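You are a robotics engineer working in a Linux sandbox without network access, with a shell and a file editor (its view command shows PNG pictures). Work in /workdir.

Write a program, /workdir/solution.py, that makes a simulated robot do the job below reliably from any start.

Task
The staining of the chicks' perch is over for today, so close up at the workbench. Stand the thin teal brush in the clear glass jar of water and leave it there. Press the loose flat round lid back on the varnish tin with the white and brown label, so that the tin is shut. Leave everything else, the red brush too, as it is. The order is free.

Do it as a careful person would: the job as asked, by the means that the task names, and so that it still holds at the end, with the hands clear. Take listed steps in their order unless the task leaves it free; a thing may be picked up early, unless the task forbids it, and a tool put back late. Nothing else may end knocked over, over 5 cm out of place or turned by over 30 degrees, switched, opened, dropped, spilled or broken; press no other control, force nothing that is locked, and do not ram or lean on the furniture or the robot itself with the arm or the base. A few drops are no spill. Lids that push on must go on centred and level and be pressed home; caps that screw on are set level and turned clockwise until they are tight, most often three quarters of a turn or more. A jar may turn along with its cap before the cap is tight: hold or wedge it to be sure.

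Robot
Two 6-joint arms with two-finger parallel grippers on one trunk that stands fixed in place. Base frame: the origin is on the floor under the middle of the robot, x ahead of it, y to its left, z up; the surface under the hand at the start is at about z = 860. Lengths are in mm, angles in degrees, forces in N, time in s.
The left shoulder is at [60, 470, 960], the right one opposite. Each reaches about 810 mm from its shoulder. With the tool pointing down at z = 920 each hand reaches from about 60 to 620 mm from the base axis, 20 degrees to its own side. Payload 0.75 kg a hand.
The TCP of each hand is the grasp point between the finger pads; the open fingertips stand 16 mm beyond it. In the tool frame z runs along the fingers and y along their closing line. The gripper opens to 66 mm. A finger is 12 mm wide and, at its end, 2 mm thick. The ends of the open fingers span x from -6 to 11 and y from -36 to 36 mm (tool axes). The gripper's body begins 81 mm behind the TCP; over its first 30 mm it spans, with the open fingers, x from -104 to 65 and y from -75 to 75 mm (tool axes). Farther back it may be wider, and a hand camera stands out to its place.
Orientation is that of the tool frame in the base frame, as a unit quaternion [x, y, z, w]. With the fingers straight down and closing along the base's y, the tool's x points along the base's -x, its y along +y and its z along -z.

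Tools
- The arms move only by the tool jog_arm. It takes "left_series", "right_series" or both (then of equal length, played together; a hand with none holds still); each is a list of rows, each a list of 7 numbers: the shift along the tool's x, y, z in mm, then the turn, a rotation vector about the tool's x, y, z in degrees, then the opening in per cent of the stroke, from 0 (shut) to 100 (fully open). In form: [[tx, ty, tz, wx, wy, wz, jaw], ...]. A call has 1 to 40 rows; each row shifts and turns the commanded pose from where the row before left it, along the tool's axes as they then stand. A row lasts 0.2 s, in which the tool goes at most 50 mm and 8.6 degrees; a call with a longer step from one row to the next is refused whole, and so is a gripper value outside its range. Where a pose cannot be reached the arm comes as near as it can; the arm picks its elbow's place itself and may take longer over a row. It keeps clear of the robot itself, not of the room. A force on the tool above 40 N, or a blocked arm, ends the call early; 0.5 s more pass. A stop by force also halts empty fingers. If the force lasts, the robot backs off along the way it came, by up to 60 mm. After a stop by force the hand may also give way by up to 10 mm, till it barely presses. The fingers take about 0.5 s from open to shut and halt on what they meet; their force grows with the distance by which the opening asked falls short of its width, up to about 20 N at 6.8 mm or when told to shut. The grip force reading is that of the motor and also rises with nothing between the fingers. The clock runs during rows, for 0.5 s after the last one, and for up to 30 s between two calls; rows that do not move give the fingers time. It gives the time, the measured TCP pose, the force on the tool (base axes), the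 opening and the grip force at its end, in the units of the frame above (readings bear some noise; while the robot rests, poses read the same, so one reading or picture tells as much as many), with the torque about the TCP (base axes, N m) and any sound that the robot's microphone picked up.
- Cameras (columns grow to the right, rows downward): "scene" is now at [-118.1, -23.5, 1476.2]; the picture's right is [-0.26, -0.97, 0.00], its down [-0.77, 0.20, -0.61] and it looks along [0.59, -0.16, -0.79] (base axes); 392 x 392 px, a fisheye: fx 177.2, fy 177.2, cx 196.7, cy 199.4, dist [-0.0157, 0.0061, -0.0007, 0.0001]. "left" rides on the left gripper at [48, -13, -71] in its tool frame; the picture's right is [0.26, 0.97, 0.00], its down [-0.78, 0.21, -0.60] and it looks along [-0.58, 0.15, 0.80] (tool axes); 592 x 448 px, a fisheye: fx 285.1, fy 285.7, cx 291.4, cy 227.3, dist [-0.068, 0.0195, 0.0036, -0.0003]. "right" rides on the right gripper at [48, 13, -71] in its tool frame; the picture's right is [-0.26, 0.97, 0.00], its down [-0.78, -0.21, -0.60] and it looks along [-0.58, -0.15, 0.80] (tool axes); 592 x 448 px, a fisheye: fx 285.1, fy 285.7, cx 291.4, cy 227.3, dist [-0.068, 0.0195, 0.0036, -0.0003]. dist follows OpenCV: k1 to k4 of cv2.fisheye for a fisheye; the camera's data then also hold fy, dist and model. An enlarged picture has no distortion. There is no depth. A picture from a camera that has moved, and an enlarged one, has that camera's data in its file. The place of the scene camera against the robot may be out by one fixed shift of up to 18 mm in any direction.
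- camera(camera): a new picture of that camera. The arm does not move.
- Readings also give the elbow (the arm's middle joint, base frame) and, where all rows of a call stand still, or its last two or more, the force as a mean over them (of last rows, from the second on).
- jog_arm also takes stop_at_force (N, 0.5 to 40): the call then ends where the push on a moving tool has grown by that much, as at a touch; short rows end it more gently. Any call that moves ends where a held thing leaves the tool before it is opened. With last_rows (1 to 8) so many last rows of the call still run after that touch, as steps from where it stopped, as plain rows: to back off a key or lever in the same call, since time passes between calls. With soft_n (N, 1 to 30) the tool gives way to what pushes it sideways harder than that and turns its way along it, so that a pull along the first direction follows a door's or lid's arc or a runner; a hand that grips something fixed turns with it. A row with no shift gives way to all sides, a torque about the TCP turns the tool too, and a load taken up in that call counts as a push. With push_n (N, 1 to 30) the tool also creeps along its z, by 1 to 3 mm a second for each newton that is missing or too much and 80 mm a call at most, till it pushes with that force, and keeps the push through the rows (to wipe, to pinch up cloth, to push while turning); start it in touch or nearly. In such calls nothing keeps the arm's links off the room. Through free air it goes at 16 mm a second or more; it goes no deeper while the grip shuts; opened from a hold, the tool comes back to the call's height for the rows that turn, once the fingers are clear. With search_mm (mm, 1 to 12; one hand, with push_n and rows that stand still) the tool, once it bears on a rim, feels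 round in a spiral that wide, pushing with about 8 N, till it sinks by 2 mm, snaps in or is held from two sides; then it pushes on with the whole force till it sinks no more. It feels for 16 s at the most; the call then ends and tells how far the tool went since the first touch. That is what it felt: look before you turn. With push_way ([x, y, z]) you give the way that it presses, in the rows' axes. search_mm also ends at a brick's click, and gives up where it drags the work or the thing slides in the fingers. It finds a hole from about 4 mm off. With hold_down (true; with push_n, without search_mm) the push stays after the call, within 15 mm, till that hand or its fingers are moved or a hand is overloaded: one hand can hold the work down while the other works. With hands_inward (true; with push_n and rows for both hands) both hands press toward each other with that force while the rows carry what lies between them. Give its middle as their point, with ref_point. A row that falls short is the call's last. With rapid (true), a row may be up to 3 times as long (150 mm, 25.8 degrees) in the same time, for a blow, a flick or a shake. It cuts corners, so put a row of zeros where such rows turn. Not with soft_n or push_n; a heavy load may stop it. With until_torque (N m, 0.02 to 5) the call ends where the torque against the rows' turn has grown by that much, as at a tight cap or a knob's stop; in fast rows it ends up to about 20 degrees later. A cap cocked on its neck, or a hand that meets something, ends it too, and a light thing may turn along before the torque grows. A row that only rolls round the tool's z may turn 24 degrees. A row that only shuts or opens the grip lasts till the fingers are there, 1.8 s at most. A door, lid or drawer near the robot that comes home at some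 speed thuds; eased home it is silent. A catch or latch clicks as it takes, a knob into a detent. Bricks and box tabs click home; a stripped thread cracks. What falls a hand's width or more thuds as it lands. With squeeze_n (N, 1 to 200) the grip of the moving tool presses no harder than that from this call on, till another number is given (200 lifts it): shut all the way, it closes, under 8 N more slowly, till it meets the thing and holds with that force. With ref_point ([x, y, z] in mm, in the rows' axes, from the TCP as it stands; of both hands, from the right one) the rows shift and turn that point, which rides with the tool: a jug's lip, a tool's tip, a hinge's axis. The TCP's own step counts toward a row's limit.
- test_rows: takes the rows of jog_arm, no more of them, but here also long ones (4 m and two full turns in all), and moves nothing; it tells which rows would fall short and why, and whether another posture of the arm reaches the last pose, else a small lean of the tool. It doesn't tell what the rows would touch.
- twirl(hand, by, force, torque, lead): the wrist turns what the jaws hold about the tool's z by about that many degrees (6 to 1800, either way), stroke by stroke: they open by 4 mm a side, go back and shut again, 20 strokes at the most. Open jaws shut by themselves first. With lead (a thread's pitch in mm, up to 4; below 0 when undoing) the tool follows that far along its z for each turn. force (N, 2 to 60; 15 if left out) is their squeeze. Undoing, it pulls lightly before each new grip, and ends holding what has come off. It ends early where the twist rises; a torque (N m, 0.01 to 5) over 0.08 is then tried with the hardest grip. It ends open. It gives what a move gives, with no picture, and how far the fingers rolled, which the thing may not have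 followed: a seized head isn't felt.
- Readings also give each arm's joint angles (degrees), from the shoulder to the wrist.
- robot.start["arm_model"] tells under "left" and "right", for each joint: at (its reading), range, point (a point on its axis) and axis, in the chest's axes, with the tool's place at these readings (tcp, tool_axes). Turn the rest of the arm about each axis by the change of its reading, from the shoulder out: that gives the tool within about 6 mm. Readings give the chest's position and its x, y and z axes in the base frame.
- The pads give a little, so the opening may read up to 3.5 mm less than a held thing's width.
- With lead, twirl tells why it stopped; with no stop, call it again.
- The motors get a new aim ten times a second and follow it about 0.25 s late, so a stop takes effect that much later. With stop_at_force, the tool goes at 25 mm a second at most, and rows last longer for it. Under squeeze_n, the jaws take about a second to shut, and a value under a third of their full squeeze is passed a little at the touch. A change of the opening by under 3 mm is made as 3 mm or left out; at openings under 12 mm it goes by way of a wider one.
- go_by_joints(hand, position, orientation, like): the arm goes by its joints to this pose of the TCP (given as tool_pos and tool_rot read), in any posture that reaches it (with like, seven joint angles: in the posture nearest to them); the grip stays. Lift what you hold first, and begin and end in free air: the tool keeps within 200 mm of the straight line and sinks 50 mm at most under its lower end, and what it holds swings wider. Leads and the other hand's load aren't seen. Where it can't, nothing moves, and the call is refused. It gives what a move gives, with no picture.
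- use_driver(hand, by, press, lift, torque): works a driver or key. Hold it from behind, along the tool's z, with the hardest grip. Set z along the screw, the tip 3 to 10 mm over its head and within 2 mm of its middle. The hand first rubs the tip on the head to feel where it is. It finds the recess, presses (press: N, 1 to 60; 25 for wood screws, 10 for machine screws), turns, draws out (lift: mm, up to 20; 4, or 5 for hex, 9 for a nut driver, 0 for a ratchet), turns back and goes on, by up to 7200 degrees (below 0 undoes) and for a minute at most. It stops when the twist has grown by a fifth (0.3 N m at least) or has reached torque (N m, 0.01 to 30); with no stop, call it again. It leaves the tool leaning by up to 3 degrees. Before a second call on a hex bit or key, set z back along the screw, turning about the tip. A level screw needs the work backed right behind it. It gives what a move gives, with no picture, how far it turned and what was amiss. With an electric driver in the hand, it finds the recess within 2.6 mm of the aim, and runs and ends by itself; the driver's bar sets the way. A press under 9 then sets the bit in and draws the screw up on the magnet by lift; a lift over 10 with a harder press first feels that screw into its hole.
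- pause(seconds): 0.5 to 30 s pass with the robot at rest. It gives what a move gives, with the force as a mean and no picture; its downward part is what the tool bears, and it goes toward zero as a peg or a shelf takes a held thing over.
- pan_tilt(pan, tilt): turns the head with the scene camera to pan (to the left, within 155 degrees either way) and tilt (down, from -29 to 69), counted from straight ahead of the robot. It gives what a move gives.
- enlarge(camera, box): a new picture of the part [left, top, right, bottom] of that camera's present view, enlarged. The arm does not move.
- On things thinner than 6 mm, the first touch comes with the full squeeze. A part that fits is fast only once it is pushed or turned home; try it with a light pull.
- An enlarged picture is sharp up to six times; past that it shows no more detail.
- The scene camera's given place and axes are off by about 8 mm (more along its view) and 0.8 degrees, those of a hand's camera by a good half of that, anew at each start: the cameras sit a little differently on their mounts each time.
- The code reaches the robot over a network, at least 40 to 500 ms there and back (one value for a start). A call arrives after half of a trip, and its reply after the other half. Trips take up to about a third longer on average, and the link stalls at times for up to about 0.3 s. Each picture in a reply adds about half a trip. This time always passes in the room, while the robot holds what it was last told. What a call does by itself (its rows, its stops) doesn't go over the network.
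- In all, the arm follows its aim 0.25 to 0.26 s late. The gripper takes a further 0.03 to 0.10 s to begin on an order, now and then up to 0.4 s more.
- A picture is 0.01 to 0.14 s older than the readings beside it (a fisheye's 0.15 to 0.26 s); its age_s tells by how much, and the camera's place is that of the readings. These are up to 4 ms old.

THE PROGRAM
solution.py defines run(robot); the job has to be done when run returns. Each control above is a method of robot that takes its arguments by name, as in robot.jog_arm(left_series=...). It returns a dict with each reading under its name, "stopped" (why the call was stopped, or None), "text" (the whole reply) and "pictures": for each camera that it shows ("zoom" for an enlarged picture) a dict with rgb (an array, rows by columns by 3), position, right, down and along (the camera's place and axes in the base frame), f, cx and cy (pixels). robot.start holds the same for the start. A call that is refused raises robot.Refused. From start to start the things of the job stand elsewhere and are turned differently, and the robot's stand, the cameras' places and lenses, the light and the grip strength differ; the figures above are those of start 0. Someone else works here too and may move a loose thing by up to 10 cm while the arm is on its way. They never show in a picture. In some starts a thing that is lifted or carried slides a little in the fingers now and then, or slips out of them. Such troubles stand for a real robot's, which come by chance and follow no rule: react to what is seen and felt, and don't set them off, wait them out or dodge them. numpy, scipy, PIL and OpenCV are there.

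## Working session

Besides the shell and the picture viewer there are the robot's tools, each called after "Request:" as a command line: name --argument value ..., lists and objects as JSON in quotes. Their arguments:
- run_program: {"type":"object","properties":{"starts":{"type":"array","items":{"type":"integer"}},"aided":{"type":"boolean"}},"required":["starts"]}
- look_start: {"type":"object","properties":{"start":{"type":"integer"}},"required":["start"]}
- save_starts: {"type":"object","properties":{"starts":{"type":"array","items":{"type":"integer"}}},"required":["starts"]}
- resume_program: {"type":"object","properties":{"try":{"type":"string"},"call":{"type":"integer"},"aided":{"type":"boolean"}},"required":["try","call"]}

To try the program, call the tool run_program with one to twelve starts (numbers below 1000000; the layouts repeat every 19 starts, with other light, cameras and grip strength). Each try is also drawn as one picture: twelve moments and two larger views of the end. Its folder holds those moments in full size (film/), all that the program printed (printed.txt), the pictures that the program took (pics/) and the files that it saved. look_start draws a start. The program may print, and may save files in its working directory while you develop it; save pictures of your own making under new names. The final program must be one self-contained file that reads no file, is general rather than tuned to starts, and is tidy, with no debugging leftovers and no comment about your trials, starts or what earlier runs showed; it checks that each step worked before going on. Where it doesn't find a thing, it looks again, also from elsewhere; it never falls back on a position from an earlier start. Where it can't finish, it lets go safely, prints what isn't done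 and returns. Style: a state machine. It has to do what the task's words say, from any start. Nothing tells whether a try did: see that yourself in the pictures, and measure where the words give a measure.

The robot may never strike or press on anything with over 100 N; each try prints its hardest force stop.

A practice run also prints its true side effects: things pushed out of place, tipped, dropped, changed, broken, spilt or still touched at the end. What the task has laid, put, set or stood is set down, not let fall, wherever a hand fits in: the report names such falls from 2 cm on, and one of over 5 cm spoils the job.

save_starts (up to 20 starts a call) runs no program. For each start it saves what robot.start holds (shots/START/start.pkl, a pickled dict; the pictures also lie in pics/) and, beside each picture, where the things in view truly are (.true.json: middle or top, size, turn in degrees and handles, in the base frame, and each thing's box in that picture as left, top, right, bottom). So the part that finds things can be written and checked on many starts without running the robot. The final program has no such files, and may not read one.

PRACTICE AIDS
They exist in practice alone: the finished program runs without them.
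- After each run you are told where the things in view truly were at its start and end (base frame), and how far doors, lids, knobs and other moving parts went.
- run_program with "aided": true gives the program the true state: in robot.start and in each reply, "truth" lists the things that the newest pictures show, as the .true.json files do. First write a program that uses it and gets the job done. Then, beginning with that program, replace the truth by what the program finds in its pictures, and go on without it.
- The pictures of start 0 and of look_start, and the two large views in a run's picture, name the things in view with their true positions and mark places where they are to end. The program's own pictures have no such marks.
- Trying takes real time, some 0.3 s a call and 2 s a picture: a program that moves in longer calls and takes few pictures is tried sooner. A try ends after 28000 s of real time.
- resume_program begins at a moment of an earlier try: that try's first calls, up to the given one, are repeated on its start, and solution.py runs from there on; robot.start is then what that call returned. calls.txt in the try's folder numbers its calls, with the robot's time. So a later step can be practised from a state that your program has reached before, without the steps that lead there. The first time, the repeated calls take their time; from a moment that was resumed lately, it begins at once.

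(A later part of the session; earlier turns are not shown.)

```bash
cd /workdir && cat src/g_job.py
```

```text
# ---------------------------------------------------------------- the state machine

class State(Enum):
    """Each state is named after the method that carries it out and returns the next one."""
    SURVEY = 'survey'
    SLIDE_LID_OUT = 'slide_lid_out'
    PINCH_LID = 'pinch_lid'
    LAY_LID = 'lay_lid'
    PRESS_LID = 'press_lid'
    TAKE_BRUSH = 'take_brush'
    STAND_BRUSH = 'stand_brush'
    RECOVER = 'recover'
    DONE = 'done'


MOST_TRIES, MOST_SETBACKS = 7, 14
TOUCHING_FORCE, SLIDING_FORCE, SEATING_FORCES = 3.0, 4.0, (8.0, 8.0, 12.0, 3.0, 8.0, 17.0, 3.0)


class Job:
    def __init__(self, robot):
        self.rig = Rig(robot)
        self.arms = [Arm(self.rig, 'left'), Arm(self.rig, 'right')]
        self.bench = Bench(self.rig, self.arms)
        self.tries = Counter()
        self.taken = None                   # the arm that holds a thing, and the poses that would put it back
        self.tin_shut = self.brush_standing = False

    def run(self):
        state = State.SURVEY
        while state is not State.DONE:
            self.tries[state] += 1
            try:
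                if self.spent(state) and state not in (State.SURVEY, State.RECOVER):
                    raise Setback('tried too often')
                state = getattr(self, state.value)()
            except Setback as setback:
                print(f'{state.value}: {setback}')
                state = State.RECOVER
        if not self.tin_shut:
            print('Not done: the lid is not pressed home on the varnish tin.')
        if not self.brush_standing:
            print('Not done: the teal brush does not stand in the jar.')
        if self.tin_shut and self.brush_standing:
            print('Done: the tin is shut and the teal brush stands in the jar.')

    @property
    def snapped(self):
        return 'snap' in self.rig.heard

    def spent(self, *states):
        return any(self.tries[state] > MOST_TRIES for state in states)

    def survey(self):
        """With the hands out of the way, see how things stand and what is to be done next."""
        bench = self.bench
        for arm in self.arms:
            arm.park()
        bench.gauge_camera()
        tin, jar, lid = (bench.locate(name) for name in ('tin', 'jar', 'lid'))
        self.tin_shut = tin and lid and self.snapped and self.lid_on_tin(12) and np.linalg.norm(self.lid_to_tin()) < 2.5
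        self.brush_standing = jar and brush_in_jar(bench.view(bench['jar'] + 50 * UP, MEDIUM), bench['jar'])
        lid_steps = (State.SLIDE_LID_OUT, State.PINCH_LID, State.LAY_LID, State.PRESS_LID)
        if tin and lid and not self.tin_shut and not self.spent(*lid_steps):
            return State.PRESS_LID if self.lid_on_tin(TIN_RADIUS) else State.SLIDE_LID_OUT
        if jar and not self.brush_standing and not self.spent(State.TAKE_BRUSH, State.STAND_BRUSH):
            return State.TAKE_BRUSH if bench.locate('brush') else State.DONE
        return State.DONE

    def lid_on_tin(self, within):
        lid = self.bench['lid']
        return lid[2] > TIN_TOP - 30 and np.linalg.norm(flat(lid - self.bench['tin'])) < within

    def begin(self, plan):
        """Clear the other arm away and take the open hand to the plan's first pose."""
        for arm in self.arms:
            if arm is not plan.arm:
                arm.park()
        plan.arm.open(STROKE)
        plan.arm.travel(plan.poses[0])
        plan.arm.jog()
        return plan

    # ------------------------------------------------------------ the lid

    def see_lid(self, surface, view=None):
        """Where the scene camera sees the lid, which lies on a surface of this height."""
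        view = view or self.bench.view(self.bench['lid'])
        lid = find_lid(view, surface)
        if lid is None or abs(lid[2] - surface) > 50:
            raise Setback('the lid is not where it should be')
        self.bench.things['lid'] = view.levelled(lid, surface + DAB_HEIGHT)
        return self.bench['lid']

    def fix_lid(self, arm, surface):
        """The lid's pose as the hand's camera sees it; this also ties the arm's readings to the scene camera."""
        view = arm.look()
        lid, seen = find_lid(view, surface), self.see_lid(surface)
        dab = None if lid is None else fit_dab(view, lid)
        if dab is None or distance(dab.position, seen) > 55:
            raise Setback('the hand does not see the lid')
        arm.offset = flat(dab.position - seen)
        return dab

    def touch_lid(self, plan, surface, opening):
        """Set the fingers on the lid as planned; False if things have been moved meanwhile."""
        arm, (_, (position, axes), _) = plan
        planned = self.bench['lid']
        from_lid = position - arm.offset - planned
        self.begin(plan)
        if self.bench.moved('lid', 'tin', 'jar'):
            return False
        lid, level = self.fix_lid(arm, surface)
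        arm.opening = opening
        arm.reach(Pose(lid + level @ from_lid + 8 * UP, level @ axes))
        if distance(self.see_lid(surface), planned) > 12:
            raise Setback('the lid has been moved')
        arm.press(TOUCHING_FORCE, rest=8)
        return True

    def edge_place(self):
        """The nearest place at the bench's edge to which the lid can be slid without meeting anything."""
        bench, lid = self.bench, self.see_lid(BENCH)
        edge = find_edge(bench.view(lid - 60 * AHEAD, WIDE), lid)
        if edge is None:
            raise Setback("the bench's edge is not to be seen")
        walls = flat(bench.walls('jar', 'tin'))
        for aside in sorted(range(-150, 151, 15), key=abs):
            place = np.array([edge + LID_FROM_EDGE, lid[1] + aside, lid[2]])
            gaps = [np.linalg.norm(walls - flat(point), axis=1).min() for point in np.linspace(lid, place, 12)]
            if min(gaps) > min(gaps[0] - 1, LID_RADIUS + 10) and gaps[-1] > LID_RADIUS + 20:
                return place
        raise Setback("the lid's way to the edge is blocked")

    def slide_lid_out(self):
        """Slide the lid until its near side overhangs the bench."""
        goal = self.edge_place()
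        if distance(goal, self.bench['lid']) < 7:
            return State.PINCH_LID
        arm, _ = plan = plan_slide(self.bench, goal)
        if not self.touch_lid(plan, BENCH, 0.0):
            return State.SLIDE_LID_OUT
        lid = self.see_lid(BENCH)
        finger = arm.pose.position - lid
        for _ in range(14):
            way = (goal - lid) * [1, 0.5, 0]
            if np.linalg.norm(way) < 3 or distance(arm.pose.position - lid, finger) > 16:
                break
            arm.press(SLIDING_FORCE, limited(0.8 * way, 35))
            lid = self.see_lid(BENCH)
        arm.jog(60 * UP, step=10)
        return State.PINCH_LID if abs(self.see_lid(BENCH)[0] - goal[0]) < 7 else State.SLIDE_LID_OUT

    def pinch_lid(self):
        """Take the overhanging edge of the lid between the fingers and lift it."""
        arm, poses = self.begin(plan_pinch(self.bench))
        axes = poses[0].axes
        if self.bench.moved('lid'):
            return State.SURVEY
        poses = pinch_poses(self.fix_lid(arm, BENCH).position, axes)
        arm.opening = LID_OPENING
        arm.reach(poses[1], within=3)
        planned = self.bench['lid']
        lid = self.fix_lid(arm, BENCH).position
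        if distance(self.bench['lid'], planned) > 6:
            raise Setback('the lid has been moved')
        _, before, around, lifted = pinch_poses(lid, axes)
        arm.reach(around, step=6)
        for arm.opening, rise in ((26.0, 11), (0.0, 8)):
            arm.jog(rise * UP, rest=3)
        self.taken = Plan(arm, [lifted, Pose(around.position + 12 * UP, axes), before])
        arm.load = [0, 0, LID_RADIUS] + LID_RADIUS * spokes(np.arange(0.0, 360.0, 45.0))[:, [0, 2, 1]]
        arm.check_hold()
        arm.reach(lifted, step=8, within=15)
        return State.LAY_LID

    def lay_lid(self):
        """Carry the lid to the tin and lay it on the rim, a little short of the middle."""
        bench, arm = self.bench, self.taken.arm
        _, poses = plan_laying(bench, arm)
        axes, planned = poses[0].axes, bench['tin']
        arm.travel(Pose(poses[0].position + 70 * UP, axes))
        if bench.moved('tin', 'jar'):
            return State.LAY_LID
        arm.reach(poses[0], within=10)
        for height in (12, 0, 0, 0, 0):
            view = bench.view(at_height(bench['tin'], TIN_TOP - 20), CLOSE + 3)
            tin, lid = find_tin(view), find_lid(view, TIN_TOP + 20)
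            bench.things['tin'] = bench['tin'] if tin is None else tin
            if lid is None:
                raise Setback('the lid is not seen in the hand')
            if distance(bench['tin'], planned) > 20:
                return State.LAY_LID
            miss = laying_place(bench['tin'], axes) - lid
            if np.linalg.norm(miss) < 3:
                break
            arm.reach(Pose(arm.pose.position + miss + height * UP, axes), step=5)
        arm.open(22.0)
        arm.jog(poses[2].position - poses[1].position, step=8)
        self.see_lid(TIN_TOP, bench.view(at_height(bench['tin'], TIN_TOP)))
        return State.PRESS_LID

    def lid_to_tin(self):
        """The way from the middle of the lid that lies on the tin to the middle of the rim."""
        view = self.bench.view(self.bench['tin'] + 15 * UP)
        tin = find_tin(view)
        if tin is not None:
            self.bench.things['tin'] = tin
        return flat(self.bench['tin'] - self.see_lid(TIN_TOP, view))

    def press_lid(self):
        """Slide the lid to the middle of the rim, bearing on it ever harder, until it is heard to snap."""
        bench = self.bench
        self.lid_to_tin()
        self.rig.heard = ''
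        arm, _ = plan = plan_seating(bench)
        if not self.touch_lid(plan, TIN_TOP, STROKE):
            return State.SURVEY
        way = self.lid_to_tin()
        tin, finger = bench['tin'], arm.pose.position - bench['lid']
        forces = cycle(SEATING_FORCES)
        for _ in range(20):
            if self.snapped or distance(bench['tin'], tin) > 3 or distance(arm.pose.position - bench['lid'], finger) > 12:
                break
            arm.press(next(forces) if np.linalg.norm(way) < 4 else TOUCHING_FORCE, limited(0.7 * way, 15))
            way = self.lid_to_tin()
        arm.jog(-50 * arm.pose.axes[:, 2], step=6)
        return State.SURVEY if self.snapped else State.PRESS_LID

    # ------------------------------------------------------------ the brush

    def take_brush(self):
        """Grip the brush near the end of its handle and lift it."""
        bench = self.bench
        arm, (_, (position, axes), _) = self.begin(plan_grasp(bench))
        from_end = position - arm.offset - bench['brush'][0]
        if bench.moved('brush', 'jar', 'tin'):
            return State.TAKE_BRUSH
        brush = find_brush(arm.look())
        if brush is None or distance(brush, bench['brush']) > 55:
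            raise Setback('the hand does not see the brush')
        arm.offset = flat(middle_of(brush) - middle_of(bench['brush']))
        way = unit(brush[1] - brush[0])
        arm.opening = BRUSH_OPENING
        arm.reach(Pose(brush[0] + from_end + 22 * UP, axes), within=4)
        shifts = [end - brush[0] for handle in find_handles(arm.look()) for end in handle]
        shift = min(shifts, key=np.linalg.norm, default=np.inf)
        if np.linalg.norm(shift) > 30:
            raise Setback('the brush has been moved')
        brush += shift - (shift @ way) * way
        grip = Pose(brush[0] + from_end, axes)
        arm.reach(Pose(grip.position + 2 * UP, axes), step=6, within=3, rounds=2)
        arm.press(TOUCHING_FORCE, rest=8)
        arm.jog(4 * UP)
        arm.opening = 0.0
        arm.jog(rest=4)
        lifted = Pose(grip.position + 50 * UP, axes)
        self.taken = Plan(arm, [lifted, Pose(grip.position + 3 * UP, axes), lifted])
        arm.load = (brush - arm.pose.position) @ axes * [1, 0, 1]
        arm.check_hold()
        arm.reach(lifted, step=8, within=15)
        return State.STAND_BRUSH

    def stand_brush(self):
        """Turn the bristles down, lower them to the jar's floor and let the handle lean on the rim."""
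        bench, arm = self.bench, self.taken.arm
        _, (over, down, back) = plan_standing(bench, arm)
        aim = over.position + over.axes @ arm.load[1] - arm.offset - bench['jar']
        arm.travel(over)
        arm.reach(over, within=6)
        if bench.moved('jar', 'tin'):
            return State.STAND_BRUSH
        for _ in range(5):
            view = bench.view(at_height(bench['jar'], JAR_TOP + 40), MEDIUM)
            end, tip = arm.pose.position - arm.offset + arm.load @ arm.pose.axes.T
            way = unit(tip - end)
            brush, jar = find_held_brush(view, end + HANDLE_LENGTH * way, way), find_jar(view)
            if brush is None:
                raise Setback('the brush is not seen in the hand')
            if (jar is None or distance(jar, bench['jar']) > 5) and bench.moved('jar'):
                return State.STAND_BRUSH
            if abs(np.cross(way, brush[1]) @ arm.pose.axes[:, 1]) > np.sin(np.radians(4)):
                seen = brush[0] - np.outer([BRUSH_LENGTH, 0], brush[1])
                arm.load = (seen + arm.offset - arm.pose.position) @ arm.pose.axes * [1, 0, 1]
                return State.STAND_BRUSH
            miss = bench['jar'] + aim - brush[0]
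            if np.linalg.norm(flat(miss)) < 4:
                break
            arm.reach(Pose(arm.pose.position + miss, over.axes))
        else:
            raise Setback('the brush does not come over the jar')
        arm.reach(Pose(arm.pose.position + miss + down.position - over.position, over.axes), 8, 6, rounds=2)
        arm.open(BRUSH_OPENING)
        arm.jog(back.position - down.position, step=8)
        return State.SURVEY

    # ------------------------------------------------------------ after a setback

    def recover(self):
        """Put back whatever is still held, and take the hands away."""
        for arm in self.arms:
            try:
                self.let_go(arm)
                arm.park()
            except Setback as setback:
                print(f'recover: {setback}')
        if self.tries[State.RECOVER] >= MOST_SETBACKS:
            return State.DONE
        return State.RECOVER if any(arm.holding for arm in self.arms) else State.SURVEY

    def let_go(self, arm):
        if arm.holding and arm.load is not None:
            over, down, away = self.taken.poses
            arm.travel(over)
            arm.reach(down, step=6, within=4)
            arm.open(BRUSH_OPENING)
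            arm.reach(away, step=8, within=10)
        arm.open(BRUSH_OPENING if arm.holding else arm.opening)
        if arm.lowest(arm.joints) < TRAVEL_HEIGHT:
            arm.jog(-40 * arm.pose.axes[:, 2], step=8)


def run(robot):
    Job(robot).run()
```

```bash
cd /workdir && cat dev/harness.py dev/plans.py ed.py res.py log.sh show.py; ls runs | tail -40; ls dev
```

```text
# ======== dev harness
import pickle as _pk, inspect as _ins
np.set_printoptions(precision=1, suppress=True, linewidth=220)
import builtins as _b
def print(*a):
    with open('log.txt', 'a') as f: _b.print(*a, file=f)
_T = {}; _N = [0]; _K = {'teal brush': 'br', 'water jar': 'jar', 'wood varnish tin': 'tin', 'lid': 'lid'}
def _f(v): return None if v is None else np.round(np.asarray(v, float), 1).tolist()
class _Spy:
    def __init__(s, r): s.r = r; s.start = r.start; s.Refused = r.Refused
    def __getattr__(s, tool):
        def call(**a):
            _N[0] += 1
            r = getattr(s.r, tool)(**a); ch = []
            t = r.get('truth') or []
            for th in (t.get('things', t) if isinstance(t, dict) else t):
                k = _K.get(th['name'])
                if k:
                    v = [int(c) for c in th['centre']] + [int(th['yaw']), int(th['tilt'])] + ([int(th['foot_top_z'][0])] if k in ('br', 'lid') else [])
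                    if _T.get(k) != v: ch.append(f'{k}={v}')
                    _T[k] = v
            extra = [l for l in r['text'].split('\n') if not l.startswith(('left', 'right', 'chest', 'head ', 'clock', 'stops so'))]
            who = '<'.join(f.function for f in _ins.stack(0)[2:5])
            if tool in ('jog_arm', 'go_by_joints'):
                h = a.get('hand') or ('left' if 'left_series' in a else 'right')
                print(f'#{_N[0]} t{r["clock"]} {h[0]} {who}', a.get('push_n', ''), r[h + '_tool_pos'], 'F', r[h + '_ft_force'], 'w', r[h + '_width'], *([np.delete(r[h + '_joint angles'], 2).round().astype(int).tolist(), np.delete(a['like'], 2).round().astype(int).tolist()[3:]] if 'like' in a else []), *ch, *extra)
            elif tool == 'enlarge':
                P = dict(r['pictures']['zoom']); P['rgb'] = cv2.imencode('.png', np.asarray(P['rgb']))[1]
                _pk.dump(dict(P=P, last={k: v for k, v in r.items() if k not in ('pictures', 'truth')}, truth=r.get('truth'), who=who, T=dict(_T), dz=_J[0].bench.height_error), open(f'p{_N[0]:03d}_{a["camera"]}.pkl', 'wb'))
                print(f'#{_N[0]} pic {a["camera"]} {who}', *ch)
            return r
        return call
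def _wrap(name):
    g = globals()[name]
    def w(*a, **k):
        r = g(*a, **k); print('     ', name, _f(r)); return r
    globals()[name] = w
    for k in FINDERS:
        if FINDERS[k] is g: FINDERS[k] = w
for _n in ('find_tin', 'find_jar', 'find_lid', 'find_brush', 'find_edge', 'find_held_brush', 'brush_in_jar', 'find_mount_error'): _wrap(_n)
_bp = best_plan
def best_plan(options, purpose):
    p = _bp(options, purpose)
    o = [o for o in options if o[2] is p.arm and np.allclose(o[3][0].axes, p.poses[0].axes) and np.allclose(o[3][0].position + p.arm.offset, p.poses[0].position)][0]
    print('  PLAN', purpose, p.arm.name, 'cost/room', _f(o[:2]), 'z', _f(p.poses[0].axes[:, 2] * 10), 'q', _f(p.arm.posture(p.poses)), 'off', _f(p.arm.offset)); return p
def _st(n):
    g = getattr(Job, n)
    def w(self): print('STATE', n); return g(self)
    setattr(Job, n, w)
for _s in State:
    if _s is not State.DONE: _st(_s.value)
_J = []
def run(robot):
    _J.append(Job(_Spy(robot))); _J[0].run()
    print('END', {s.value: n for s, n in _J[0].tries.items() if n > 1}, _T)
import sys,time; sys.path.insert(0,'/workdir/dev')
from lib import *
Arm.joints=property(lambda s:np.array([0,0,90,0,70,0]))
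class O: position=np.array([-110,0,1480.])
def mk(s):
    T=truth(f'start{s}'); arms=[Arm(None,'left'),Arm(None,'right')]; b=Bench(None,arms); b.overview=O
    br=T['teal brush']; b.things=dict(tin=np.array(T['wood varnish tin']['centre']),jar=np.array(T['water jar']['centre']),lid=np.array(T['lid']['centre']),brush=br['centre']+np.outer([-99.5,99.5],spokes(br['yaw'])))
    return b
def d(p):
    z=p.poses[0].axes[:,2]; q=p.arm.posture(p.poses); assert distance(p.arm.pose_at(q).position,p.poses[0].position)<.01 and np.allclose(p.arm.pose_at(q).axes,p.poses[0].axes,atol=1e-6)
    return f'{p.arm.name[0]} az{heading(z):.0f} dip{-np.degrees(np.arcsin(np.clip(z[2],-1,1))):.0f} q{q[3:].round().astype(int).tolist()}'
import sol
_bp=sol.best_plan; CR=[0]
def bp(options,purpose):
    p=_bp(options,purpose); CR[0]=[o for o in options if o[2] is p.arm and np.allclose(o[3][0].axes, p.poses[0].axes) and np.allclose(o[3][0].position, p.poses[0].position)][0][:2]; return p
sol.best_plan=bp
def allplans(b,edge):
    o=[]
    def t(f):
        try: p=f(); o.append(d(p).replace(', ',',')+' c%.0f/%.0f'%CR[0]); return p
        except Setback as e: o.append('FAIL '+str(e)[29:])
    p=t(lambda:plan_grasp(b))
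    if p:
        ax=p.poses[1].axes; way=unit(b['brush'][1]-b['brush'][0]); p.arm.load=np.array([3.5,0,11])+np.outer([-32,167],unit(way@ax*[1,0,1])); t(lambda:plan_standing(b,p.arm))
    g=b['lid'].copy(); g[0]=edge+19
    t(lambda:plan_slide(b,g)); b.things['lid']=g
    p=t(lambda:plan_pinch(b))
    if p:
        p.arm.load=np.array([[0,0,49.5]]); p=t(lambda:plan_laying(b,p.arm))
        if p: b.things['lid']=laying_place(b['tin'],p.poses[0].axes)-3*UP; t(lambda:plan_seating(b))
    return o
if __name__=='__main__':
    for s in range(19): b=mk(s); print(s,' | '.join(allplans(b,b['lid'][0]-80)))
def sub(f,a,b):
    p='/workdir/'+(f if '/' in f else [x for x in __import__('glob').glob('src/*.py') if x[4]==f][0]); s=open(p).read()
    assert s.count(a)==1,(s.count(a),a); open(p,'w').write(s.replace(a,b))
def between(f,a,b,new):
    p='/workdir/'+(f if '/' in f else [x for x in __import__('glob').glob('src/*.py') if x[4]==f][0]); s=open(p).read()
    assert s.count(a)==1,(s.count(a),a); i=s.index(a); j=s.index(b,i); open(p,'w').write(s[:i]+new+s[j:])
import sys,glob,re
for r in sorted(glob.glob(f'/workdir/runs/{sys.argv[1]}*'),key=lambda r:(r.split('_')[0],int(r.split('start')[1]))):
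    L=open(r+'/log.txt').read().splitlines(); s=int(r.split('start')[1])
    print(r.split('/')[-1],f'L{s%19}',[l.split()[:2] for l in L if re.match(r'#\d+ t',l)][-1:],*[l[:230] for l in L if not re.match(r'#| |STATE|\.|$',l)],sep='\n    ' if len(sys.argv)>2 else ' | ')
#!/bin/sh
# log.sh RUN FROM_PATTERN N
grep -v 'pic scene enlarge<view<[a-z_]*$' /workdir/runs/$1/log.txt | grep -A$3 -m1 "$2" | cut -c1-${4:-170}
"""show.py cols H run:n,n,n run:n ..."""
import sys,glob,pickle,cv2,numpy as np
cols,H=int(sys.argv[1]),int(sys.argv[2]); ims=[]
for a in sys.argv[3:]:
    r,ns=a.split(':')
    for n in ns.split(','):
        f=sorted(glob.glob(f'/workdir/runs/{r}/p{int(n):03d}_*.pkl'))[-1]; im=cv2.imdecode(pickle.load(open(f,'rb'))['P']['rgb'],1)[...,::-1]
        im=cv2.resize(im,(H,H),interpolation=cv2.INTER_AREA if H<len(im) else cv2.INTER_CUBIC); cv2.putText(im,f.split('/')[-2]+':'+n,(3,14),0,.45,(0,255,255),1); ims.append(im)
ims+=[ims[0]*0]*(-len(ims)%cols)
cv2.imwrite('/workdir/v/a.png',np.vstack([np.hstack(ims[k:k+cols]) for k in range(0,len(ims),cols)]))
009_start0
010_start0
011_start0
012_start1
012_start10
012_start15
012_start17
012_start2
012_start3
012_start4
012_start5
012_start6
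012_start7
012_start8
012_start9
013_start0
014_start0
015_start0
016_start0
017_start0
018_start0
018_start1
018_start2
018_start3
019_start1
020_start1
021_start0
022_start0
023_start0
023_start2
024_start0
025_start0
025_start1
025_start4
025_start5
025_start6
025_start7
025_start8
025_start9
026_start0
base.py
camerr.pkl
e1.py
e2.py
e3.py
e4.py
e5.py
e6.py
e7.py
gt.py
harness.py
lib.py
miss.py
plans.py
tilt.py
tin_eval.py
x1.py
x2.py
```

```bash
cd /workdir && cat dev/x2.py dev/lib.py; python res.py 025 1 | uniq | cut -c1-200
```

```text
def run(robot):
    J = Job(_Spy(robot)); _J.append(J); b = J.bench; arm = J.arms[1]
    J.rig.call('pause', seconds=0.5); arm.opening = 0.; arm.jog(60 * UP); arm.opening = 66.
    def lid(): return np.array(_T['lid'][:3], float)
    def tin(): return np.array(_T['tin'][:3], float)
    out = []; B = 31.
    for dip, cant, f in [(60,0,3),(60,0,8),(60,5,3),(60,-5,3),(60,12,3),(60,-12,3),(45,0,3),(45,8,3),(45,-8,3),(35,0,3),(75,0,3),(75,8,3),(75,-8,3),(83,0,3)]:
        axes = turn_by(cant * spokes(B)) @ tool_axes(B, dip, 90)
        pad = axes @ FINGERTIP + 33 * axes[:, 1] * np.sign(axes[2, 1])
        p = lid() + [3, 4, 1.5] - pad - (5 if dip > 50 else 14 if dip > 40 else 22) * spokes(B)
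        arm.reach(Pose(p + 45 * UP, axes), within=5); arm.reach(Pose(p + 8 * UP, axes), within=3); arm.press(f, rest=8); r = []
        for back, side in ((22, 10), (8, 10), (8, -10), (10, 10)):
            w = flat(tin() - back * spokes(B) + side * spokes(B + 90) - lid()); d = unit(w)
            if np.linalg.norm(w) < 5: d = unit(p - arm.pose.position) * [1, 1, 0]; w = flat(p - arm.pose.position)
            l0, p0 = lid() - tin(), arm.pose.position; arm.press(f, limited(w, 12) + 8 * d); r.append('%.0f/%.0f' % ((lid() - tin() - l0) @ d, (arm.pose.position - p0) @ d))
        arm.jog(50 * UP); out.append(f'{dip},{cant},{f}: {" ".join(r)}')
    _b.print(' | '.join(out), J.snapped)
import glob,pickle,sys
src=''.join(open(f).read() for f in sorted(glob.glob('/workdir/src/*.py')))
open('/tmp/sol.py','w').write(src)
sys.path.insert(0,'/tmp')
from sol import *
np.set_printoptions(precision=1,suppress=True,linewidth=220)
def get(run,pat):
    f=glob.glob(f'/workdir/runs/{run}/p*_{pat}.pkl')
    if not f: return None
    d=pickle.load(open(f[0],'rb')); d['v']=View(d['P']); d['T']={t['name']:t for t in d['truth'] or []}
    return d
def pose(d,h): return np.array(d['last'][h+'_tool_pos']),Rotation.from_quat(d['last'][h+'_tool_rot']).as_matrix()
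RUNS=['007_start0']+[f'012_start{k}' for k in list(range(1,11))+[15,17]]
import json
def truth(run):
    s=int(run.split('start')[1])%19; T={}
    for c in ('scene','left','right'):
        for t in json.load(open(f'/workdir/shots/{s}/pics/000_{c}.true.json'))['things']: T[t['name']]=t
    return T
def pic(run,n):
    f=glob.glob(f'/workdir/runs/{run}/p{n:03d}_*.pkl')[0]; return loadpic(f)
def loadpic(f):
    d=pickle.load(open(f,'rb')); d['P']['rgb']=cv2.imdecode(d['P']['rgb'],1); d['v']=View(d['P'])
    if 'scene' in f: d['v'].position[2]-=d['dz'] or 0
    return d
025_start0
    L0
    [['#288', 't297.3']]
    lay_lid: jog_arm was stopped: stopped in row 21 (right hand): the force on the tool passed its limit at 40 N (the readings are from after the stop); the commanded pose is now the measured one
    press_lid: go_by_joints was refused: it found no way there; nothing moved
    recover: go_by_joints was refused: it found no way there; nothing moved
    survey: go_by_joints was refused: it found no way there; nothing moved
    press_lid: tried too often
    Not done: the lid is not pressed home on the varnish tin.
    END {'survey': 6, 'slide_lid_out': 2, 'pinch_lid': 2, 'lay_lid': 2, 'recover': 4, 'press_lid': 8} {'br': [415, 74, 952, 69, 60, 864], 'jar': [415, 93, 915, 65, 0], 'tin': [436, -247, 918, 91, 0], 
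025_start1
    L1
    [['#192', 't157.8']]
    slide_lid_out: the hand does not see the lid
    slide_lid_out: tried too often
    Not done: the lid is not pressed home on the varnish tin.
    END {'survey': 10, 'slide_lid_out': 8, 'recover': 8, 'stand_brush': 4} {'br': [436, 234, 951, 119, 59, 864], 'jar': [423, 247, 915, 178, 0], 'tin': [409, 37, 918, 165, 0], 'lid': [290, -40, 862, -
025_start4
    L4
    [['#226', 't186.4']]
    slide_lid_out: the hand does not see the lid
    slide_lid_out: tried too often
    stand_brush: go_by_joints was stopped: stopped (left hand): the held thing left the tool; the commanded pose is now the measured one
    Not done: the lid is not pressed home on the varnish tin.
    END {'survey': 11, 'slide_lid_out': 8, 'recover': 9, 'take_brush': 2, 'stand_brush': 2} {'br': [407, -3, 952, 72, 59, 864], 'jar': [408, 15, 915, 55, 0], 'tin': [431, -200, 918, 11, 0], 'lid': [29
025_start5
    L5
    [['#441', 't566.5']]
    pinch_lid: the right hand is empty
    slide_lid_out: tried too often
    stand_brush: there is no room or reach to stand the brush in the jar
    take_brush: tried too often
    Not done: the lid is not pressed home on the varnish tin.
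    Not done: the teal brush does not stand in the jar.
    END {'survey': 14, 'slide_lid_out': 8, 'pinch_lid': 7, 'recover': 14, 'take_brush': 8, 'stand_brush': 5} {'br': [294, 114, 865, -93, 0, 860], 'jar': [410, 153, 915, 66, 0], 'tin': [492, -177, 918,
025_start6
    L6
    [['#193', 't162.8']]
    slide_lid_out: the hand does not see the lid
    slide_lid_out: tried too often
    Not done: the lid is not pressed home on the varnish tin.
    END {'survey': 10, 'slide_lid_out': 8, 'recover': 8} {'br': [366, 14, 952, 51, 60, 864], 'jar': [371, 32, 915, -86, 0], 'tin': [427, -181, 918, -106, 0], 'lid': [290, -90, 862, -90, 0, 860]}
025_start7
    L7
    [['#221', 't215.4']]
    take_brush: the brush has been moved
    stand_brush: go_by_joints was stopped: stopped (left hand): the held thing left the tool; the commanded pose is now the measured one
    Done: the tin is shut and the teal brush stands in the jar.
    END {'survey': 5, 'slide_lid_out': 2, 'lay_lid': 2, 'take_brush': 3, 'recover': 2, 'stand_brush': 2} {'br': [449, 16, 951, 48, 121, 864], 'jar': [459, 30, 915, -149, 0], 'tin': [478, -246, 918, -4
025_start8
    L8
    [['#202', 't150.3']]
    slide_lid_out: the hand does not see the lid
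    slide_lid_out: tried too often
    Not done: the lid is not pressed home on the varnish tin.
    END {'survey': 10, 'slide_lid_out': 8, 'recover': 8, 'stand_brush': 2} {'br': [392, 112, 954, 53, 68, 864], 'jar': [399, 130, 915, -8, 0], 'tin': [443, -14, 918, -177, 0], 'lid': [290, -40, 862, -
025_start9
    L9
    [['#280', 't287.5']]
    pinch_lid: the right hand is empty
    slide_lid_out: tried too often
    Not done: the lid is not pressed home on the varnish tin.
    END {'survey': 10, 'slide_lid_out': 8, 'pinch_lid': 7, 'recover': 8} {'br': [493, 127, 959, 70, 69, 864], 'jar': [500, 150, 915, -90, 0], 'tin': [465, -148, 918, -165, 0], 'lid': [279, -42, 862, -
```

```bash
cd /workdir && for s in 1 4 6 8; do ./log.sh 025_start$s 'PLAN slide' 18 | grep -v 'pic scene' ; echo; done
```

```text
  PLAN slide the lid right cost/room [64.8, 21.6] z [-0.4, -0.3, -10.0] q [56.9, 28.8, 69.8, 1.2, 84.2, -157.4] off [0.0, 0.0, 0.0]
#20 t12.9 r travel<begin<touch_lid  [317.1, -70.8, 1027.2] F [-9.3, -16.5, -5.4] w 65.9 [57, 19, 71, 1, 84, -157] [1, 84, -157] lid=[290, -40, 862, -90, 0, 860]
#21 t13.9 r travel<begin<touch_lid  [319.5, -65.5, 945.3] F [-6.6, -10.9, -0.7] w 65.9 [57, 29, 70, 1, 84, -157] [1, 84, -157]
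#22 t15.1 r jog<begin<touch_lid  [319.6, -65.4, 944.0] F [-6.4, -10.9, -0.1] w 65.9
      find_lid [310.6, -37.0, 859.4]
      find_tin [426.0, 41.9, 918.5]
      find_jar [438.6, 249.6, 915.0]
#26 pic right enlarge<look<fix_lid
      find_lid None
      find_lid [310.5, -37.0, 859.5]
slide_lid_out: the hand does not see the lid
STATE recover
#28 t18.0 r jog<let_go<recover  [320.9, -63.2, 978.0] F [-8.9, -15.2, -7.4] w 65.9
#29 t18.9 r travel<park<recover  [319.3, -66.3, 1017.4] F [12.2, 18.9, 6.8] w 65.9 [57, 24, 64, 1, 91, -157] [1, 91, -157]
#30 t21.9 r travel<park<recover  [305.1, -468.9, 1155.2] F [11.5, 0.5, 8.9] w 65.9 [0, -18, 90, 0, 109, 0] [0, 109, 0]
STATE survey
      find_tin [426.0, 41.7, 918.5]
      find_jar [438.5, 249.6, 915.0]
      find_lid [311.3, -37.1, 858.3]

  PLAN slide the lid right cost/room [52.8, 12.5] z [-0.5, -0.1, -10.0] q [52.1, 5.2, 105.0, 1.9, 72.2, -143.1] off [0.0, 0.0, 0.0]
#25 t16.4 r travel<begin<touch_lid  [271.9, -190.1, 1037.8] F [0.5, 0.7, 6.8] w 65.9 [52, -9, 105, 2, 72, -143] [2, 72, -143]
#26 t17.4 r travel<begin<touch_lid  [276.1, -182.8, 950.5] F [1.1, 1.1, 5.3] w 65.9 [52, 5, 105, 2, 72, -143] [2, 72, -143]
#27 t18.6 r jog<begin<touch_lid  [275.8, -183.0, 949.6] F [0.1, -0.3, 5.2] w 65.9
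      find_lid [275.7, -154.9, 858.9]
      find_tin None
      find_tin None
      find_tin None
      find_tin None
      find_jar [390.4, 1.4, 915.0]
#34 pic right enlarge<look<fix_lid
      find_lid None
      find_lid [275.7, -154.9, 858.9]
slide_lid_out: the hand does not see the lid
STATE recover
#36 t23.5 r jog<let_go<recover  [276.2, -183.1, 974.4] F [-0.2, 0.9, -9.9] w 65.9
#37 t24.4 r travel<park<recover  [272.3, -187.6, 1023.8] F [7.0, 9.1, 2.0] w 65.9 [52, -3, 100, 2, 80, -143] [2, 79, -143]
#38 t27.0 r travel<park<recover  [304.2, -469.9, 1150.6] F [3.6, -0.3, -6.1] w 65.9 [0, -18, 91, 0, 109, 0] [0, 109, 0]
STATE survey

  PLAN slide the lid right cost/room [57.6, 17.8] z [0.1, -0.5, -10.0] q [54.9, 19.6, 84.5, -2.4, 77.8, 129.2] off [0.0, 0.0, 0.0]
#20 t13.7 r travel<begin<touch_lid  [314.8, -122.6, 1028.2] F [-9.0, -13.5, -5.5] w 66.0 [55, 9, 85, -2, 78, 129] [-2, 78, 129]
#21 t14.7 r travel<begin<touch_lid  [318.2, -116.7, 946.9] F [-6.1, -7.7, 0.6] w 66.0 [55, 20, 85, -2, 78, 129] [-2, 78, 129]
#22 t16.0 r jog<begin<touch_lid  [318.3, -116.4, 945.7] F [-6.7, -9.0, 0.2] w 66.0
      find_lid [305.5, -87.3, 861.8]
      find_tin None
      find_tin None
      find_tin [442.7, -181.9, 918.5]
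      find_tin None
      find_jar [386.9, 34.6, 915.0]
#29 pic right enlarge<look<fix_lid
      find_lid None
      find_lid [306.7, -87.3, 860.2]
slide_lid_out: the hand does not see the lid
STATE recover
#31 t21.0 r jog<let_go<recover  [320.0, -114.1, 974.5] F [-4.3, -8.1, -8.3] w 66.0
#32 t21.9 r travel<park<recover  [317.7, -117.4, 1018.7] F [10.5, 15.3, 5.4] w 66.0 [55, 14, 80, -2, 84, 129] [-2, 84, 129]
#33 t24.4 r travel<park<recover  [305.9, -469.2, 1155.1] F [11.5, 1.2, 9.2] w 66.0 [0, -18, 90, 0, 109, 0] [0, 109, 0]
STATE survey

  PLAN slide the lid right cost/room [70.9, 16.0] z [-0.3, 0.4, -10.0] q [59.3, 26.9, 72.9, 2.8, 79.1, -67.3] off [0.0, 0.0, 0.0]
#20 t11.9 r travel<begin<touch_lid  [297.3, -55.0, 1037.3] F [-7.8, -12.9, -4.3] w 66.0 [59, 16, 74, 2, 79, -67] [3, 79, -67] lid=[290, -40, 862, -90, 0, 860]
#21 t12.9 r travel<begin<touch_lid  [300.1, -47.9, 944.9] F [-7.6, -12.0, -0.9] w 66.0 [59, 27, 74, 3, 79, -67] [3, 79, -67]
#22 t14.1 r jog<begin<touch_lid  [300.2, -47.7, 944.1] F [-6.9, -11.6, -0.4] w 66.0
      find_lid [288.5, -22.8, 862.5]
      find_tin None
      find_tin None
      find_tin None
      find_tin None
      find_jar [397.1, 148.7, 915.0]
#29 pic right enlarge<look<fix_lid
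      find_lid None
      find_lid [288.8, -22.8, 862.1]
slide_lid_out: the hand does not see the lid
STATE recover
#31 t19.2 r jog<let_go<recover  [301.1, -47.3, 974.4] F [-1.4, -2.5, -4.1] w 66.0
#32 t20.1 r travel<park<recover  [299.5, -50.2, 1013.1] F [9.6, 17.5, 4.9] w 66.0 [59, 22, 68, 3, 86, -67] [3, 86, -67]
#33 t22.0 r travel<park<recover  [305.5, -469.5, 1155.1] F [11.2, 0.3, 6.4] w 66.0 [0, -18, 90, 0, 109, 0] [0, 109, 0]
STATE survey
```

```bash
cd /workdir && for s in 5 9; do ./log.sh 025_start$s 'STATE pinch' 42 | grep -v 'pic scene' ; echo; done
```

```text
STATE pinch_lid
  PLAN pinch the lid right cost/room [85.5, 242.1] z [8.7, 0.0, -5.0] q [105.0, 22.6, 108.5, -57.9, 80.9, -137.5] off [4.3, -1.0, 0.0]
#44 t47.8 r jog<open<begin  [233.9, -112.1, 922.6] F [0.7, 0.8, -7.1] w 65.6
#45 t49.1 r travel<begin<pinch_lid  [231.8, -115.5, 1025.6] F [4.8, 10.7, -0.7] w 65.6 [65, -2, 101, -1, 67, 40] [-1, 67, 40]
#46 t51.3 r travel<begin<pinch_lid  [186.5, -123.6, 1037.4] F [2.6, 14.8, 1.9] w 65.6 [85, -5, 105, -29, 74, -49] [-30, 74, -49]
#47 t53.4 r travel<begin<pinch_lid  [133.0, -98.2, 1055.7] F [-0.3, 1.4, 5.3] w 65.6 [105, 0, 109, -58, 80, -137] [-58, 81, -138]
#48 t54.9 r travel<begin<pinch_lid  [130.5, -89.2, 914.4] F [2.6, -7.2, 1.9] w 65.6 [105, 23, 109, -58, 81, -138] [-58, 81, -138]
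#49 t56.3 r jog<begin<pinch_lid  [130.5, -89.4, 913.0] F [3.3, -8.2, 3.6] w 65.6
      find_lid [221.0, -85.9, 862.1]
#51 pic right enlarge<look<fix_lid
      find_lid [222.9, -89.2, 855.7]
      find_lid [221.3, -86.0, 861.6]
#53 t59.5 r jog<reach<pinch_lid  [141.0, -86.6, 875.5] F [-2.6, 1.6, 5.3] w 39.6
#54 t60.9 r jog<reach<pinch_lid  [142.8, -89.3, 866.1] F [-1.9, 1.8, 5.9] w 39.6
#55 pic right enlarge<look<fix_lid
      find_lid [227.6, -90.2, 854.2]
      find_lid [221.1, -85.9, 861.9]
#57 t63.4 r jog<reach<pinch_lid  [152.5, -90.2, 863.7] F [-2.9, 3.6, 4.7] w 39.6
#58 t64.4 r jog<reach<pinch_lid  [152.8, -90.6, 863.3] F [-2.5, 3.9, 3.7] w 39.6
#59 t65.4 r jog<reach<pinch_lid  [153.7, -90.6, 863.2] F [-1.7, 4.2, 3.1] w 39.6
#60 t66.4 r jog<reach<pinch_lid  [153.8, -90.7, 863.1] F [-1.5, 2.7, 3.3] w 39.6
#61 t68.0 r jog<pinch_lid<w  [154.3, -92.8, 863.6] F [-1.1, 5.4, -7.9] w 25.6
#62 t69.7 r jog<pinch_lid<w  [154.6, -92.8, 870.4] F [-2.4, 10.0, -9.1] w 0.0
pinch_lid: the right hand is empty
STATE recover
#63 t71.9 r jog<let_go<recover  [121.6, -95.0, 888.7] F [2.0, 0.5, -8.7] w 0.0
#64 t73.3 r travel<park<recover  [120.3, -94.0, 1020.1] F [-4.4, 9.3, -3.4] w 0.0 [107, 4, 110, -58, 80, -134] [-58, 80, -134]
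#65 t75.4 r travel<park<recover  [312.9, -289.9, 1070.4] F [0.5, 1.7, -7.8] w 0.0 [53, -7, 101, -29, 94, -67] [-29, 95, -67]
#66 t77.4 r travel<park<recover  [303.9, -469.9, 1150.2] F [1.8, 0.4, -7.5] w 0.0 [0, -18, 91, 0, 109, 0] [0, 109, 0]
#67 t79.5 r jog<open<park  [303.5, -469.9, 1151.8] F [4.1, 0.0, -3.5] w 66.0
STATE survey
      find_tin [485.3, -170.8, 918.5]
      find_jar [402.4, 158.6, 915.0]
      find_lid [221.0, -85.9, 862.1]
      brush_in_jar 0.0
STATE slide_lid_out
      find_lid [221.4, -86.0, 861.4]
      find_edge 203.1
STATE pinch_lid
  PLAN pinch the lid right cost/room [85.6, 242.1] z [8.7, 0.0, -5.0] q [104.8, 22.1, 109.4, -58.1, 80.5, -137.3] off [6.9, -4.4, -0.0]
#74 t84.7 r travel<begin<pinch_lid  [313.3, -299.4, 1087.6] F [0.0, 0.9, 6.4] w 66.0 [52, -9, 100, -29, 95, -68] [-29, 95, -69]
#75 t86.8 r travel<begin<pinch_lid  [136.6, -102.2, 1055.7] F [-0.5, 0.8, 5.8] w 66.0 [104, -1, 109, -58, 81, -137] [-58, 80, -137]
#76 t88.2 r travel<begin<pinch_lid  [132.7, -91.5, 915.8] F [1.6, -3.7, 3.8] w 66.0 [105, 22, 110, -58, 80, -137] [-58, 80, -137]

STATE pinch_lid
  PLAN pinch the lid right cost/room [95.3, 175.9] z [8.7, 0.0, -5.0] q [97.2, 27.7, 99.5, -61.6, 77.6, -144.1] off [0.9, 12.9, 0.0]
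#45 t42.0 r jog<open<begin  [273.2, -70.0, 920.4] F [0.3, -1.1, -8.2] w 65.9
#46 t43.1 r travel<begin<pinch_lid  [271.9, -72.1, 1019.7] F [6.7, 13.5, 0.4] w 65.9 [62, 10, 85, 0, 73, 40] [0, 73, 40]
#47 t45.1 r travel<begin<pinch_lid  [232.5, -80.6, 1029.8] F [4.4, 18.3, 4.3] w 65.9 [79, 7, 92, -30, 75, -52] [-31, 75, -52]
#48 t47.2 r travel<begin<pinch_lid  [180.3, -51.9, 1057.9] F [0.6, 1.4, 5.9] w 65.9 [97, 8, 99, -61, 78, -144] [-62, 78, -144]
#49 t48.5 r travel<begin<pinch_lid  [179.3, -43.0, 916.2] F [-0.9, 3.4, 5.4] w 65.9 [97, 28, 100, -61, 77, -144] [-62, 78, -144]
#50 t49.7 r jog<begin<pinch_lid  [179.4, -43.3, 914.8] F [-0.1, 3.0, 5.3] w 65.9
      find_lid [273.9, -55.3, 861.0]
#52 pic right enlarge<look<fix_lid
      find_lid [279.1, -55.6, 852.3]
      find_lid [273.8, -55.3, 861.2]
#54 t52.0 r jog<reach<pinch_lid  [195.3, -53.1, 872.1] F [-0.7, 4.1, 5.6] w 39.9
#55 t53.3 r jog<reach<pinch_lid  [198.6, -55.7, 865.1] F [-1.2, 3.3, 5.8] w 39.9
#56 pic right enlarge<look<fix_lid
      find_lid [281.9, -54.9, 854.5]
      find_lid [273.6, -55.2, 861.6]
#58 t55.3 r jog<reach<pinch_lid  [204.8, -55.8, 863.8] F [-1.4, -0.5, 5.6] w 39.9
#59 t56.1 r jog<reach<pinch_lid  [204.8, -55.9, 863.6] F [-1.8, -0.4, 5.0] w 39.9
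#60 t57.0 r jog<reach<pinch_lid  [205.7, -55.9, 863.5] F [-1.5, 1.0, 4.6] w 39.9
#61 t57.8 r jog<reach<pinch_lid  [205.7, -56.0, 863.3] F [-1.9, 1.0, 4.3] w 39.9
#62 t59.3 r jog<pinch_lid<w  [205.8, -58.4, 862.9] F [-0.8, 1.6, -5.2] w 26.0
#63 t60.7 r jog<pinch_lid<w  [205.5, -59.5, 865.9] F [0.5, 8.1, -9.4] w 0.0
pinch_lid: the right hand is empty
STATE recover
#64 t62.8 r jog<let_go<recover  [173.3, -61.3, 885.5] F [1.2, 1.1, -9.6] w 0.0
#65 t64.0 r travel<park<recover  [172.3, -60.3, 1027.1] F [-3.4, 11.4, -2.5] w 0.0 [98, 9, 104, -62, 76, -140] [-62, 76, -140]
#66 t65.8 r travel<park<recover  [343.9, -296.9, 1074.9] F [0.4, 0.1, -8.8] w 0.0 [49, -5, 98, -31, 92, -71] [-31, 92, -70]
#67 t67.7 r travel<park<recover  [304.0, -469.5, 1150.3] F [0.8, 0.3, -9.4] w 0.0 [0, -18, 91, 0, 109, 0] [0, 109, 0]
#68 t69.5 r jog<open<park  [303.7, -469.7, 1151.4] F [3.0, -0.4, -3.8] w 65.9
STATE survey
      find_tin [458.7, -161.9, 918.5]
      find_jar [495.7, 135.0, 915.0]
      find_lid [274.0, -55.3, 861.0]
      brush_in_jar 0.0
STATE slide_lid_out
      find_lid [273.6, -55.2, 861.6]
      find_edge 254.3
STATE pinch_lid
  PLAN pinch the lid right cost/room [95.3, 175.9] z [8.7, 0.0, -5.0] q [96.4, 25.7, 103.0, -62.4, 76.2, -143.0] off [8.6, 0.3, -0.0]
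#75 t73.3 r travel<begin<pinch_lid  [345.5, -305.4, 1092.1] F [0.4, 0.0, 6.3] w 65.9 [48, -7, 97, -31, 93, -71] [-31, 93, -71]
#76 t75.1 r travel<begin<pinch_lid  [189.2, -66.9, 1061.6] F [0.0, 2.0, 5.4] w 65.9 [96, 5, 103, -62, 76, -143] [-62, 76, -143]
#77 t76.4 r travel<begin<pinch_lid  [187.0, -55.9, 916.4] F [-0.5, 2.9, 4.3] w 65.9 [96, 26, 103, -62, 76, -143] [-62, 76, -143]
```

```bash
cd /workdir && python show.py 4 300 025_start1:26 025_start4:34 025_start6:29 025_start8:29 025_start5:51,55 025_start9:52,56; for r in 018_start0 018_start1 018_start2 018_start3 025_start0 025_start7; do ./log.sh $r 'STATE pinch' 42 | grep -v 'pic scene' | grep -A12 'pic right' | grep -B9 -m1 'STATE lay\|empty' | cut -c1-150; echo; done
```

```text
      find_lid [217.9, -127.1, 857.4]
      find_lid [225.9, -135.7, 861.2]
#124 t103.6 r jog<reach<pinch_lid  [169.3, -121.0, 864.8] F [-2.5, 5.0, 4.6] w 40.0
#125 t104.4 r jog<reach<pinch_lid  [169.4, -121.6, 864.2] F [-2.1, 4.3, 5.3] w 40.0
#126 t105.2 r jog<reach<pinch_lid  [169.5, -121.8, 864.1] F [-2.1, 4.3, 4.1] w 40.0
#127 t105.9 r jog<reach<pinch_lid  [169.6, -122.0, 863.9] F [-1.9, 3.0, 5.2] w 40.0
#128 t107.3 r jog<pinch_lid<w  [170.2, -124.7, 864.0] F [-0.3, -1.1, -7.4] w 26.0
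#129 t108.7 r jog<pinch_lid<w  [171.0, -124.2, 875.8] F [0.9, -0.5, -4.7] w 7.6 lid=[229, -141, 869, -89, 8, 858]
#130 t111.2 r jog<reach<pinch_lid  [172.4, -129.4, 932.7] F [1.2, -2.2, -9.8] w 2.4 lid=[226, -146, 909, -88, 29, 882]
STATE lay_lid

#50 t42.3 r jog<reach<pinch_lid  [147.1, -42.7, 880.8] F [-2.7, 3.3, 4.9] w 40.0
#51 t43.5 r jog<reach<pinch_lid  [147.9, -45.9, 875.6] F [-1.8, 3.2, 4.8] w 40.0
#52 pic right enlarge<look<fix_lid
      find_lid [229.5, -45.4, 864.0]
      find_lid [243.1, -41.4, 860.8]
#54 t46.1 r jog<reach<pinch_lid  [182.0, -43.8, 869.0] F [-1.1, 4.0, 3.8] w 40.0
#55 t47.5 r jog<pinch_lid<w  [183.4, -46.7, 869.3] F [-0.5, 4.9, -3.0] w 25.9
#56 t48.9 r jog<pinch_lid<w  [184.0, -46.1, 882.0] F [-1.5, -3.8, 0.2] w 7.7 lid=[226, -44, 870, -90, 9, 858]
#57 t51.5 r jog<reach<pinch_lid  [183.6, -48.7, 931.9] F [-0.1, -2.6, -8.7] w 2.2 lid=[221, -46, 906, -90, 31, 877]
STATE lay_lid

      find_lid [236.3, -146.3, 861.6]
      find_lid [223.4, -142.4, 862.6]
#56 t52.8 r jog<reach<pinch_lid  [190.9, -147.6, 865.8] F [-1.8, 1.5, 4.8] w 39.8
#57 t54.0 r jog<reach<pinch_lid  [190.9, -147.8, 865.7] F [0.0, -0.4, 2.4] w 39.8
#58 t55.2 r jog<reach<pinch_lid  [189.9, -148.6, 865.2] F [1.8, -9.7, 1.8] w 39.8
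#59 t56.5 r jog<reach<pinch_lid  [188.6, -147.2, 865.8] F [2.3, -10.6, 2.9] w 39.8
#60 t58.0 r jog<pinch_lid<w  [188.7, -147.3, 870.4] F [1.0, 0.9, -9.5] w 25.7
#61 t59.4 r jog<pinch_lid<w  [188.7, -147.1, 885.0] F [0.2, -3.4, -1.9] w 6.0 lid=[234, -141, 872, -91, 11, 859]
#62 t62.0 r jog<reach<pinch_lid  [189.1, -146.9, 932.0] F [0.7, -1.7, -9.5] w 2.3 lid=[230, -141, 907, -91, 30, 879]
STATE lay_lid

#52 t44.0 r jog<reach<pinch_lid  [138.7, -78.8, 872.7] F [1.6, -10.4, 2.8] w 40.0
#53 pic right enlarge<look<fix_lid
      find_lid [218.4, -75.7, 860.9]
      find_lid [235.7, -88.9, 857.8]
#55 t46.6 r jog<reach<pinch_lid  [172.0, -70.0, 869.6] F [-1.2, 2.8, 4.9] w 40.0
#56 t48.0 r jog<reach<pinch_lid  [172.7, -76.4, 866.1] F [0.4, 1.9, 4.6] w 40.0
#57 t49.3 r jog<pinch_lid<w  [173.3, -79.3, 867.5] F [1.0, 2.9, -3.7] w 26.1
#58 t50.7 r jog<pinch_lid<w  [173.7, -78.9, 878.1] F [-0.1, 2.0, -2.5] w 7.0 lid=[231, -91, 869, -90, 9, 858]
#59 t53.2 r jog<reach<pinch_lid  [170.9, -77.6, 932.9] F [-0.5, -1.0, -8.4] w 2.3 lid=[223, -89, 907, -90, 31, 876]
STATE lay_lid

      find_lid [220.2, -126.1, 857.4]
      find_lid [227.9, -134.9, 860.8]
#54 t44.2 r jog<reach<pinch_lid  [171.1, -121.3, 865.1] F [-2.3, 4.6, 4.6] w 39.6
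#55 t45.0 r jog<reach<pinch_lid  [171.1, -121.5, 864.9] F [-2.9, 5.1, 4.4] w 39.6
#56 t45.8 r jog<reach<pinch_lid  [171.2, -121.7, 864.8] F [-1.3, 3.6, 4.6] w 39.6
#57 t46.6 r jog<reach<pinch_lid  [171.3, -121.8, 864.6] F [-1.8, 2.4, 4.2] w 39.6
#58 t47.9 r jog<pinch_lid<w  [171.2, -122.4, 864.0] F [-3.2, 13.2, -9.1] w 25.6
#59 t49.3 r jog<pinch_lid<w  [172.4, -122.2, 876.3] F [-0.9, 7.1, -4.5] w 7.2 lid=[231, -141, 869, -90, 8, 858]
#60 t51.9 r jog<reach<pinch_lid  [174.5, -131.1, 931.2] F [2.1, -4.3, -8.8] w 2.4 lid=[227, -150, 908, -91, 29, 881]
STATE lay_lid

#69 t53.4 r jog<reach<pinch_lid  [197.9, -128.5, 881.6] F [-0.2, -12.1, 3.7] w 39.9
#70 pic right enlarge<look<fix_lid
      find_lid [276.8, -130.1, 868.6]
      find_lid [290.4, -161.4, 857.8]
#72 t56.0 r jog<reach<pinch_lid  [229.3, -125.4, 876.3] F [-1.7, 4.0, 5.3] w 39.9
#73 t57.2 r jog<reach<pinch_lid  [230.5, -130.4, 873.5] F [-1.4, 4.3, 4.4] w 39.9
#74 t58.6 r jog<pinch_lid<w  [230.3, -131.6, 874.6] F [0.3, 11.3, -9.1] w 26.1
#75 t60.0 r jog<pinch_lid<w  [231.5, -131.4, 887.6] F [-0.1, 3.2, -3.0] w 6.6 lid=[283, -141, 871, -91, 11, 858]
#76 t62.5 r jog<reach<pinch_lid  [229.3, -133.8, 939.9] F [1.3, -2.4, -10.3] w 2.4 lid=[274, -144, 908, -91, 32, 875]
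STATE lay_lid
```

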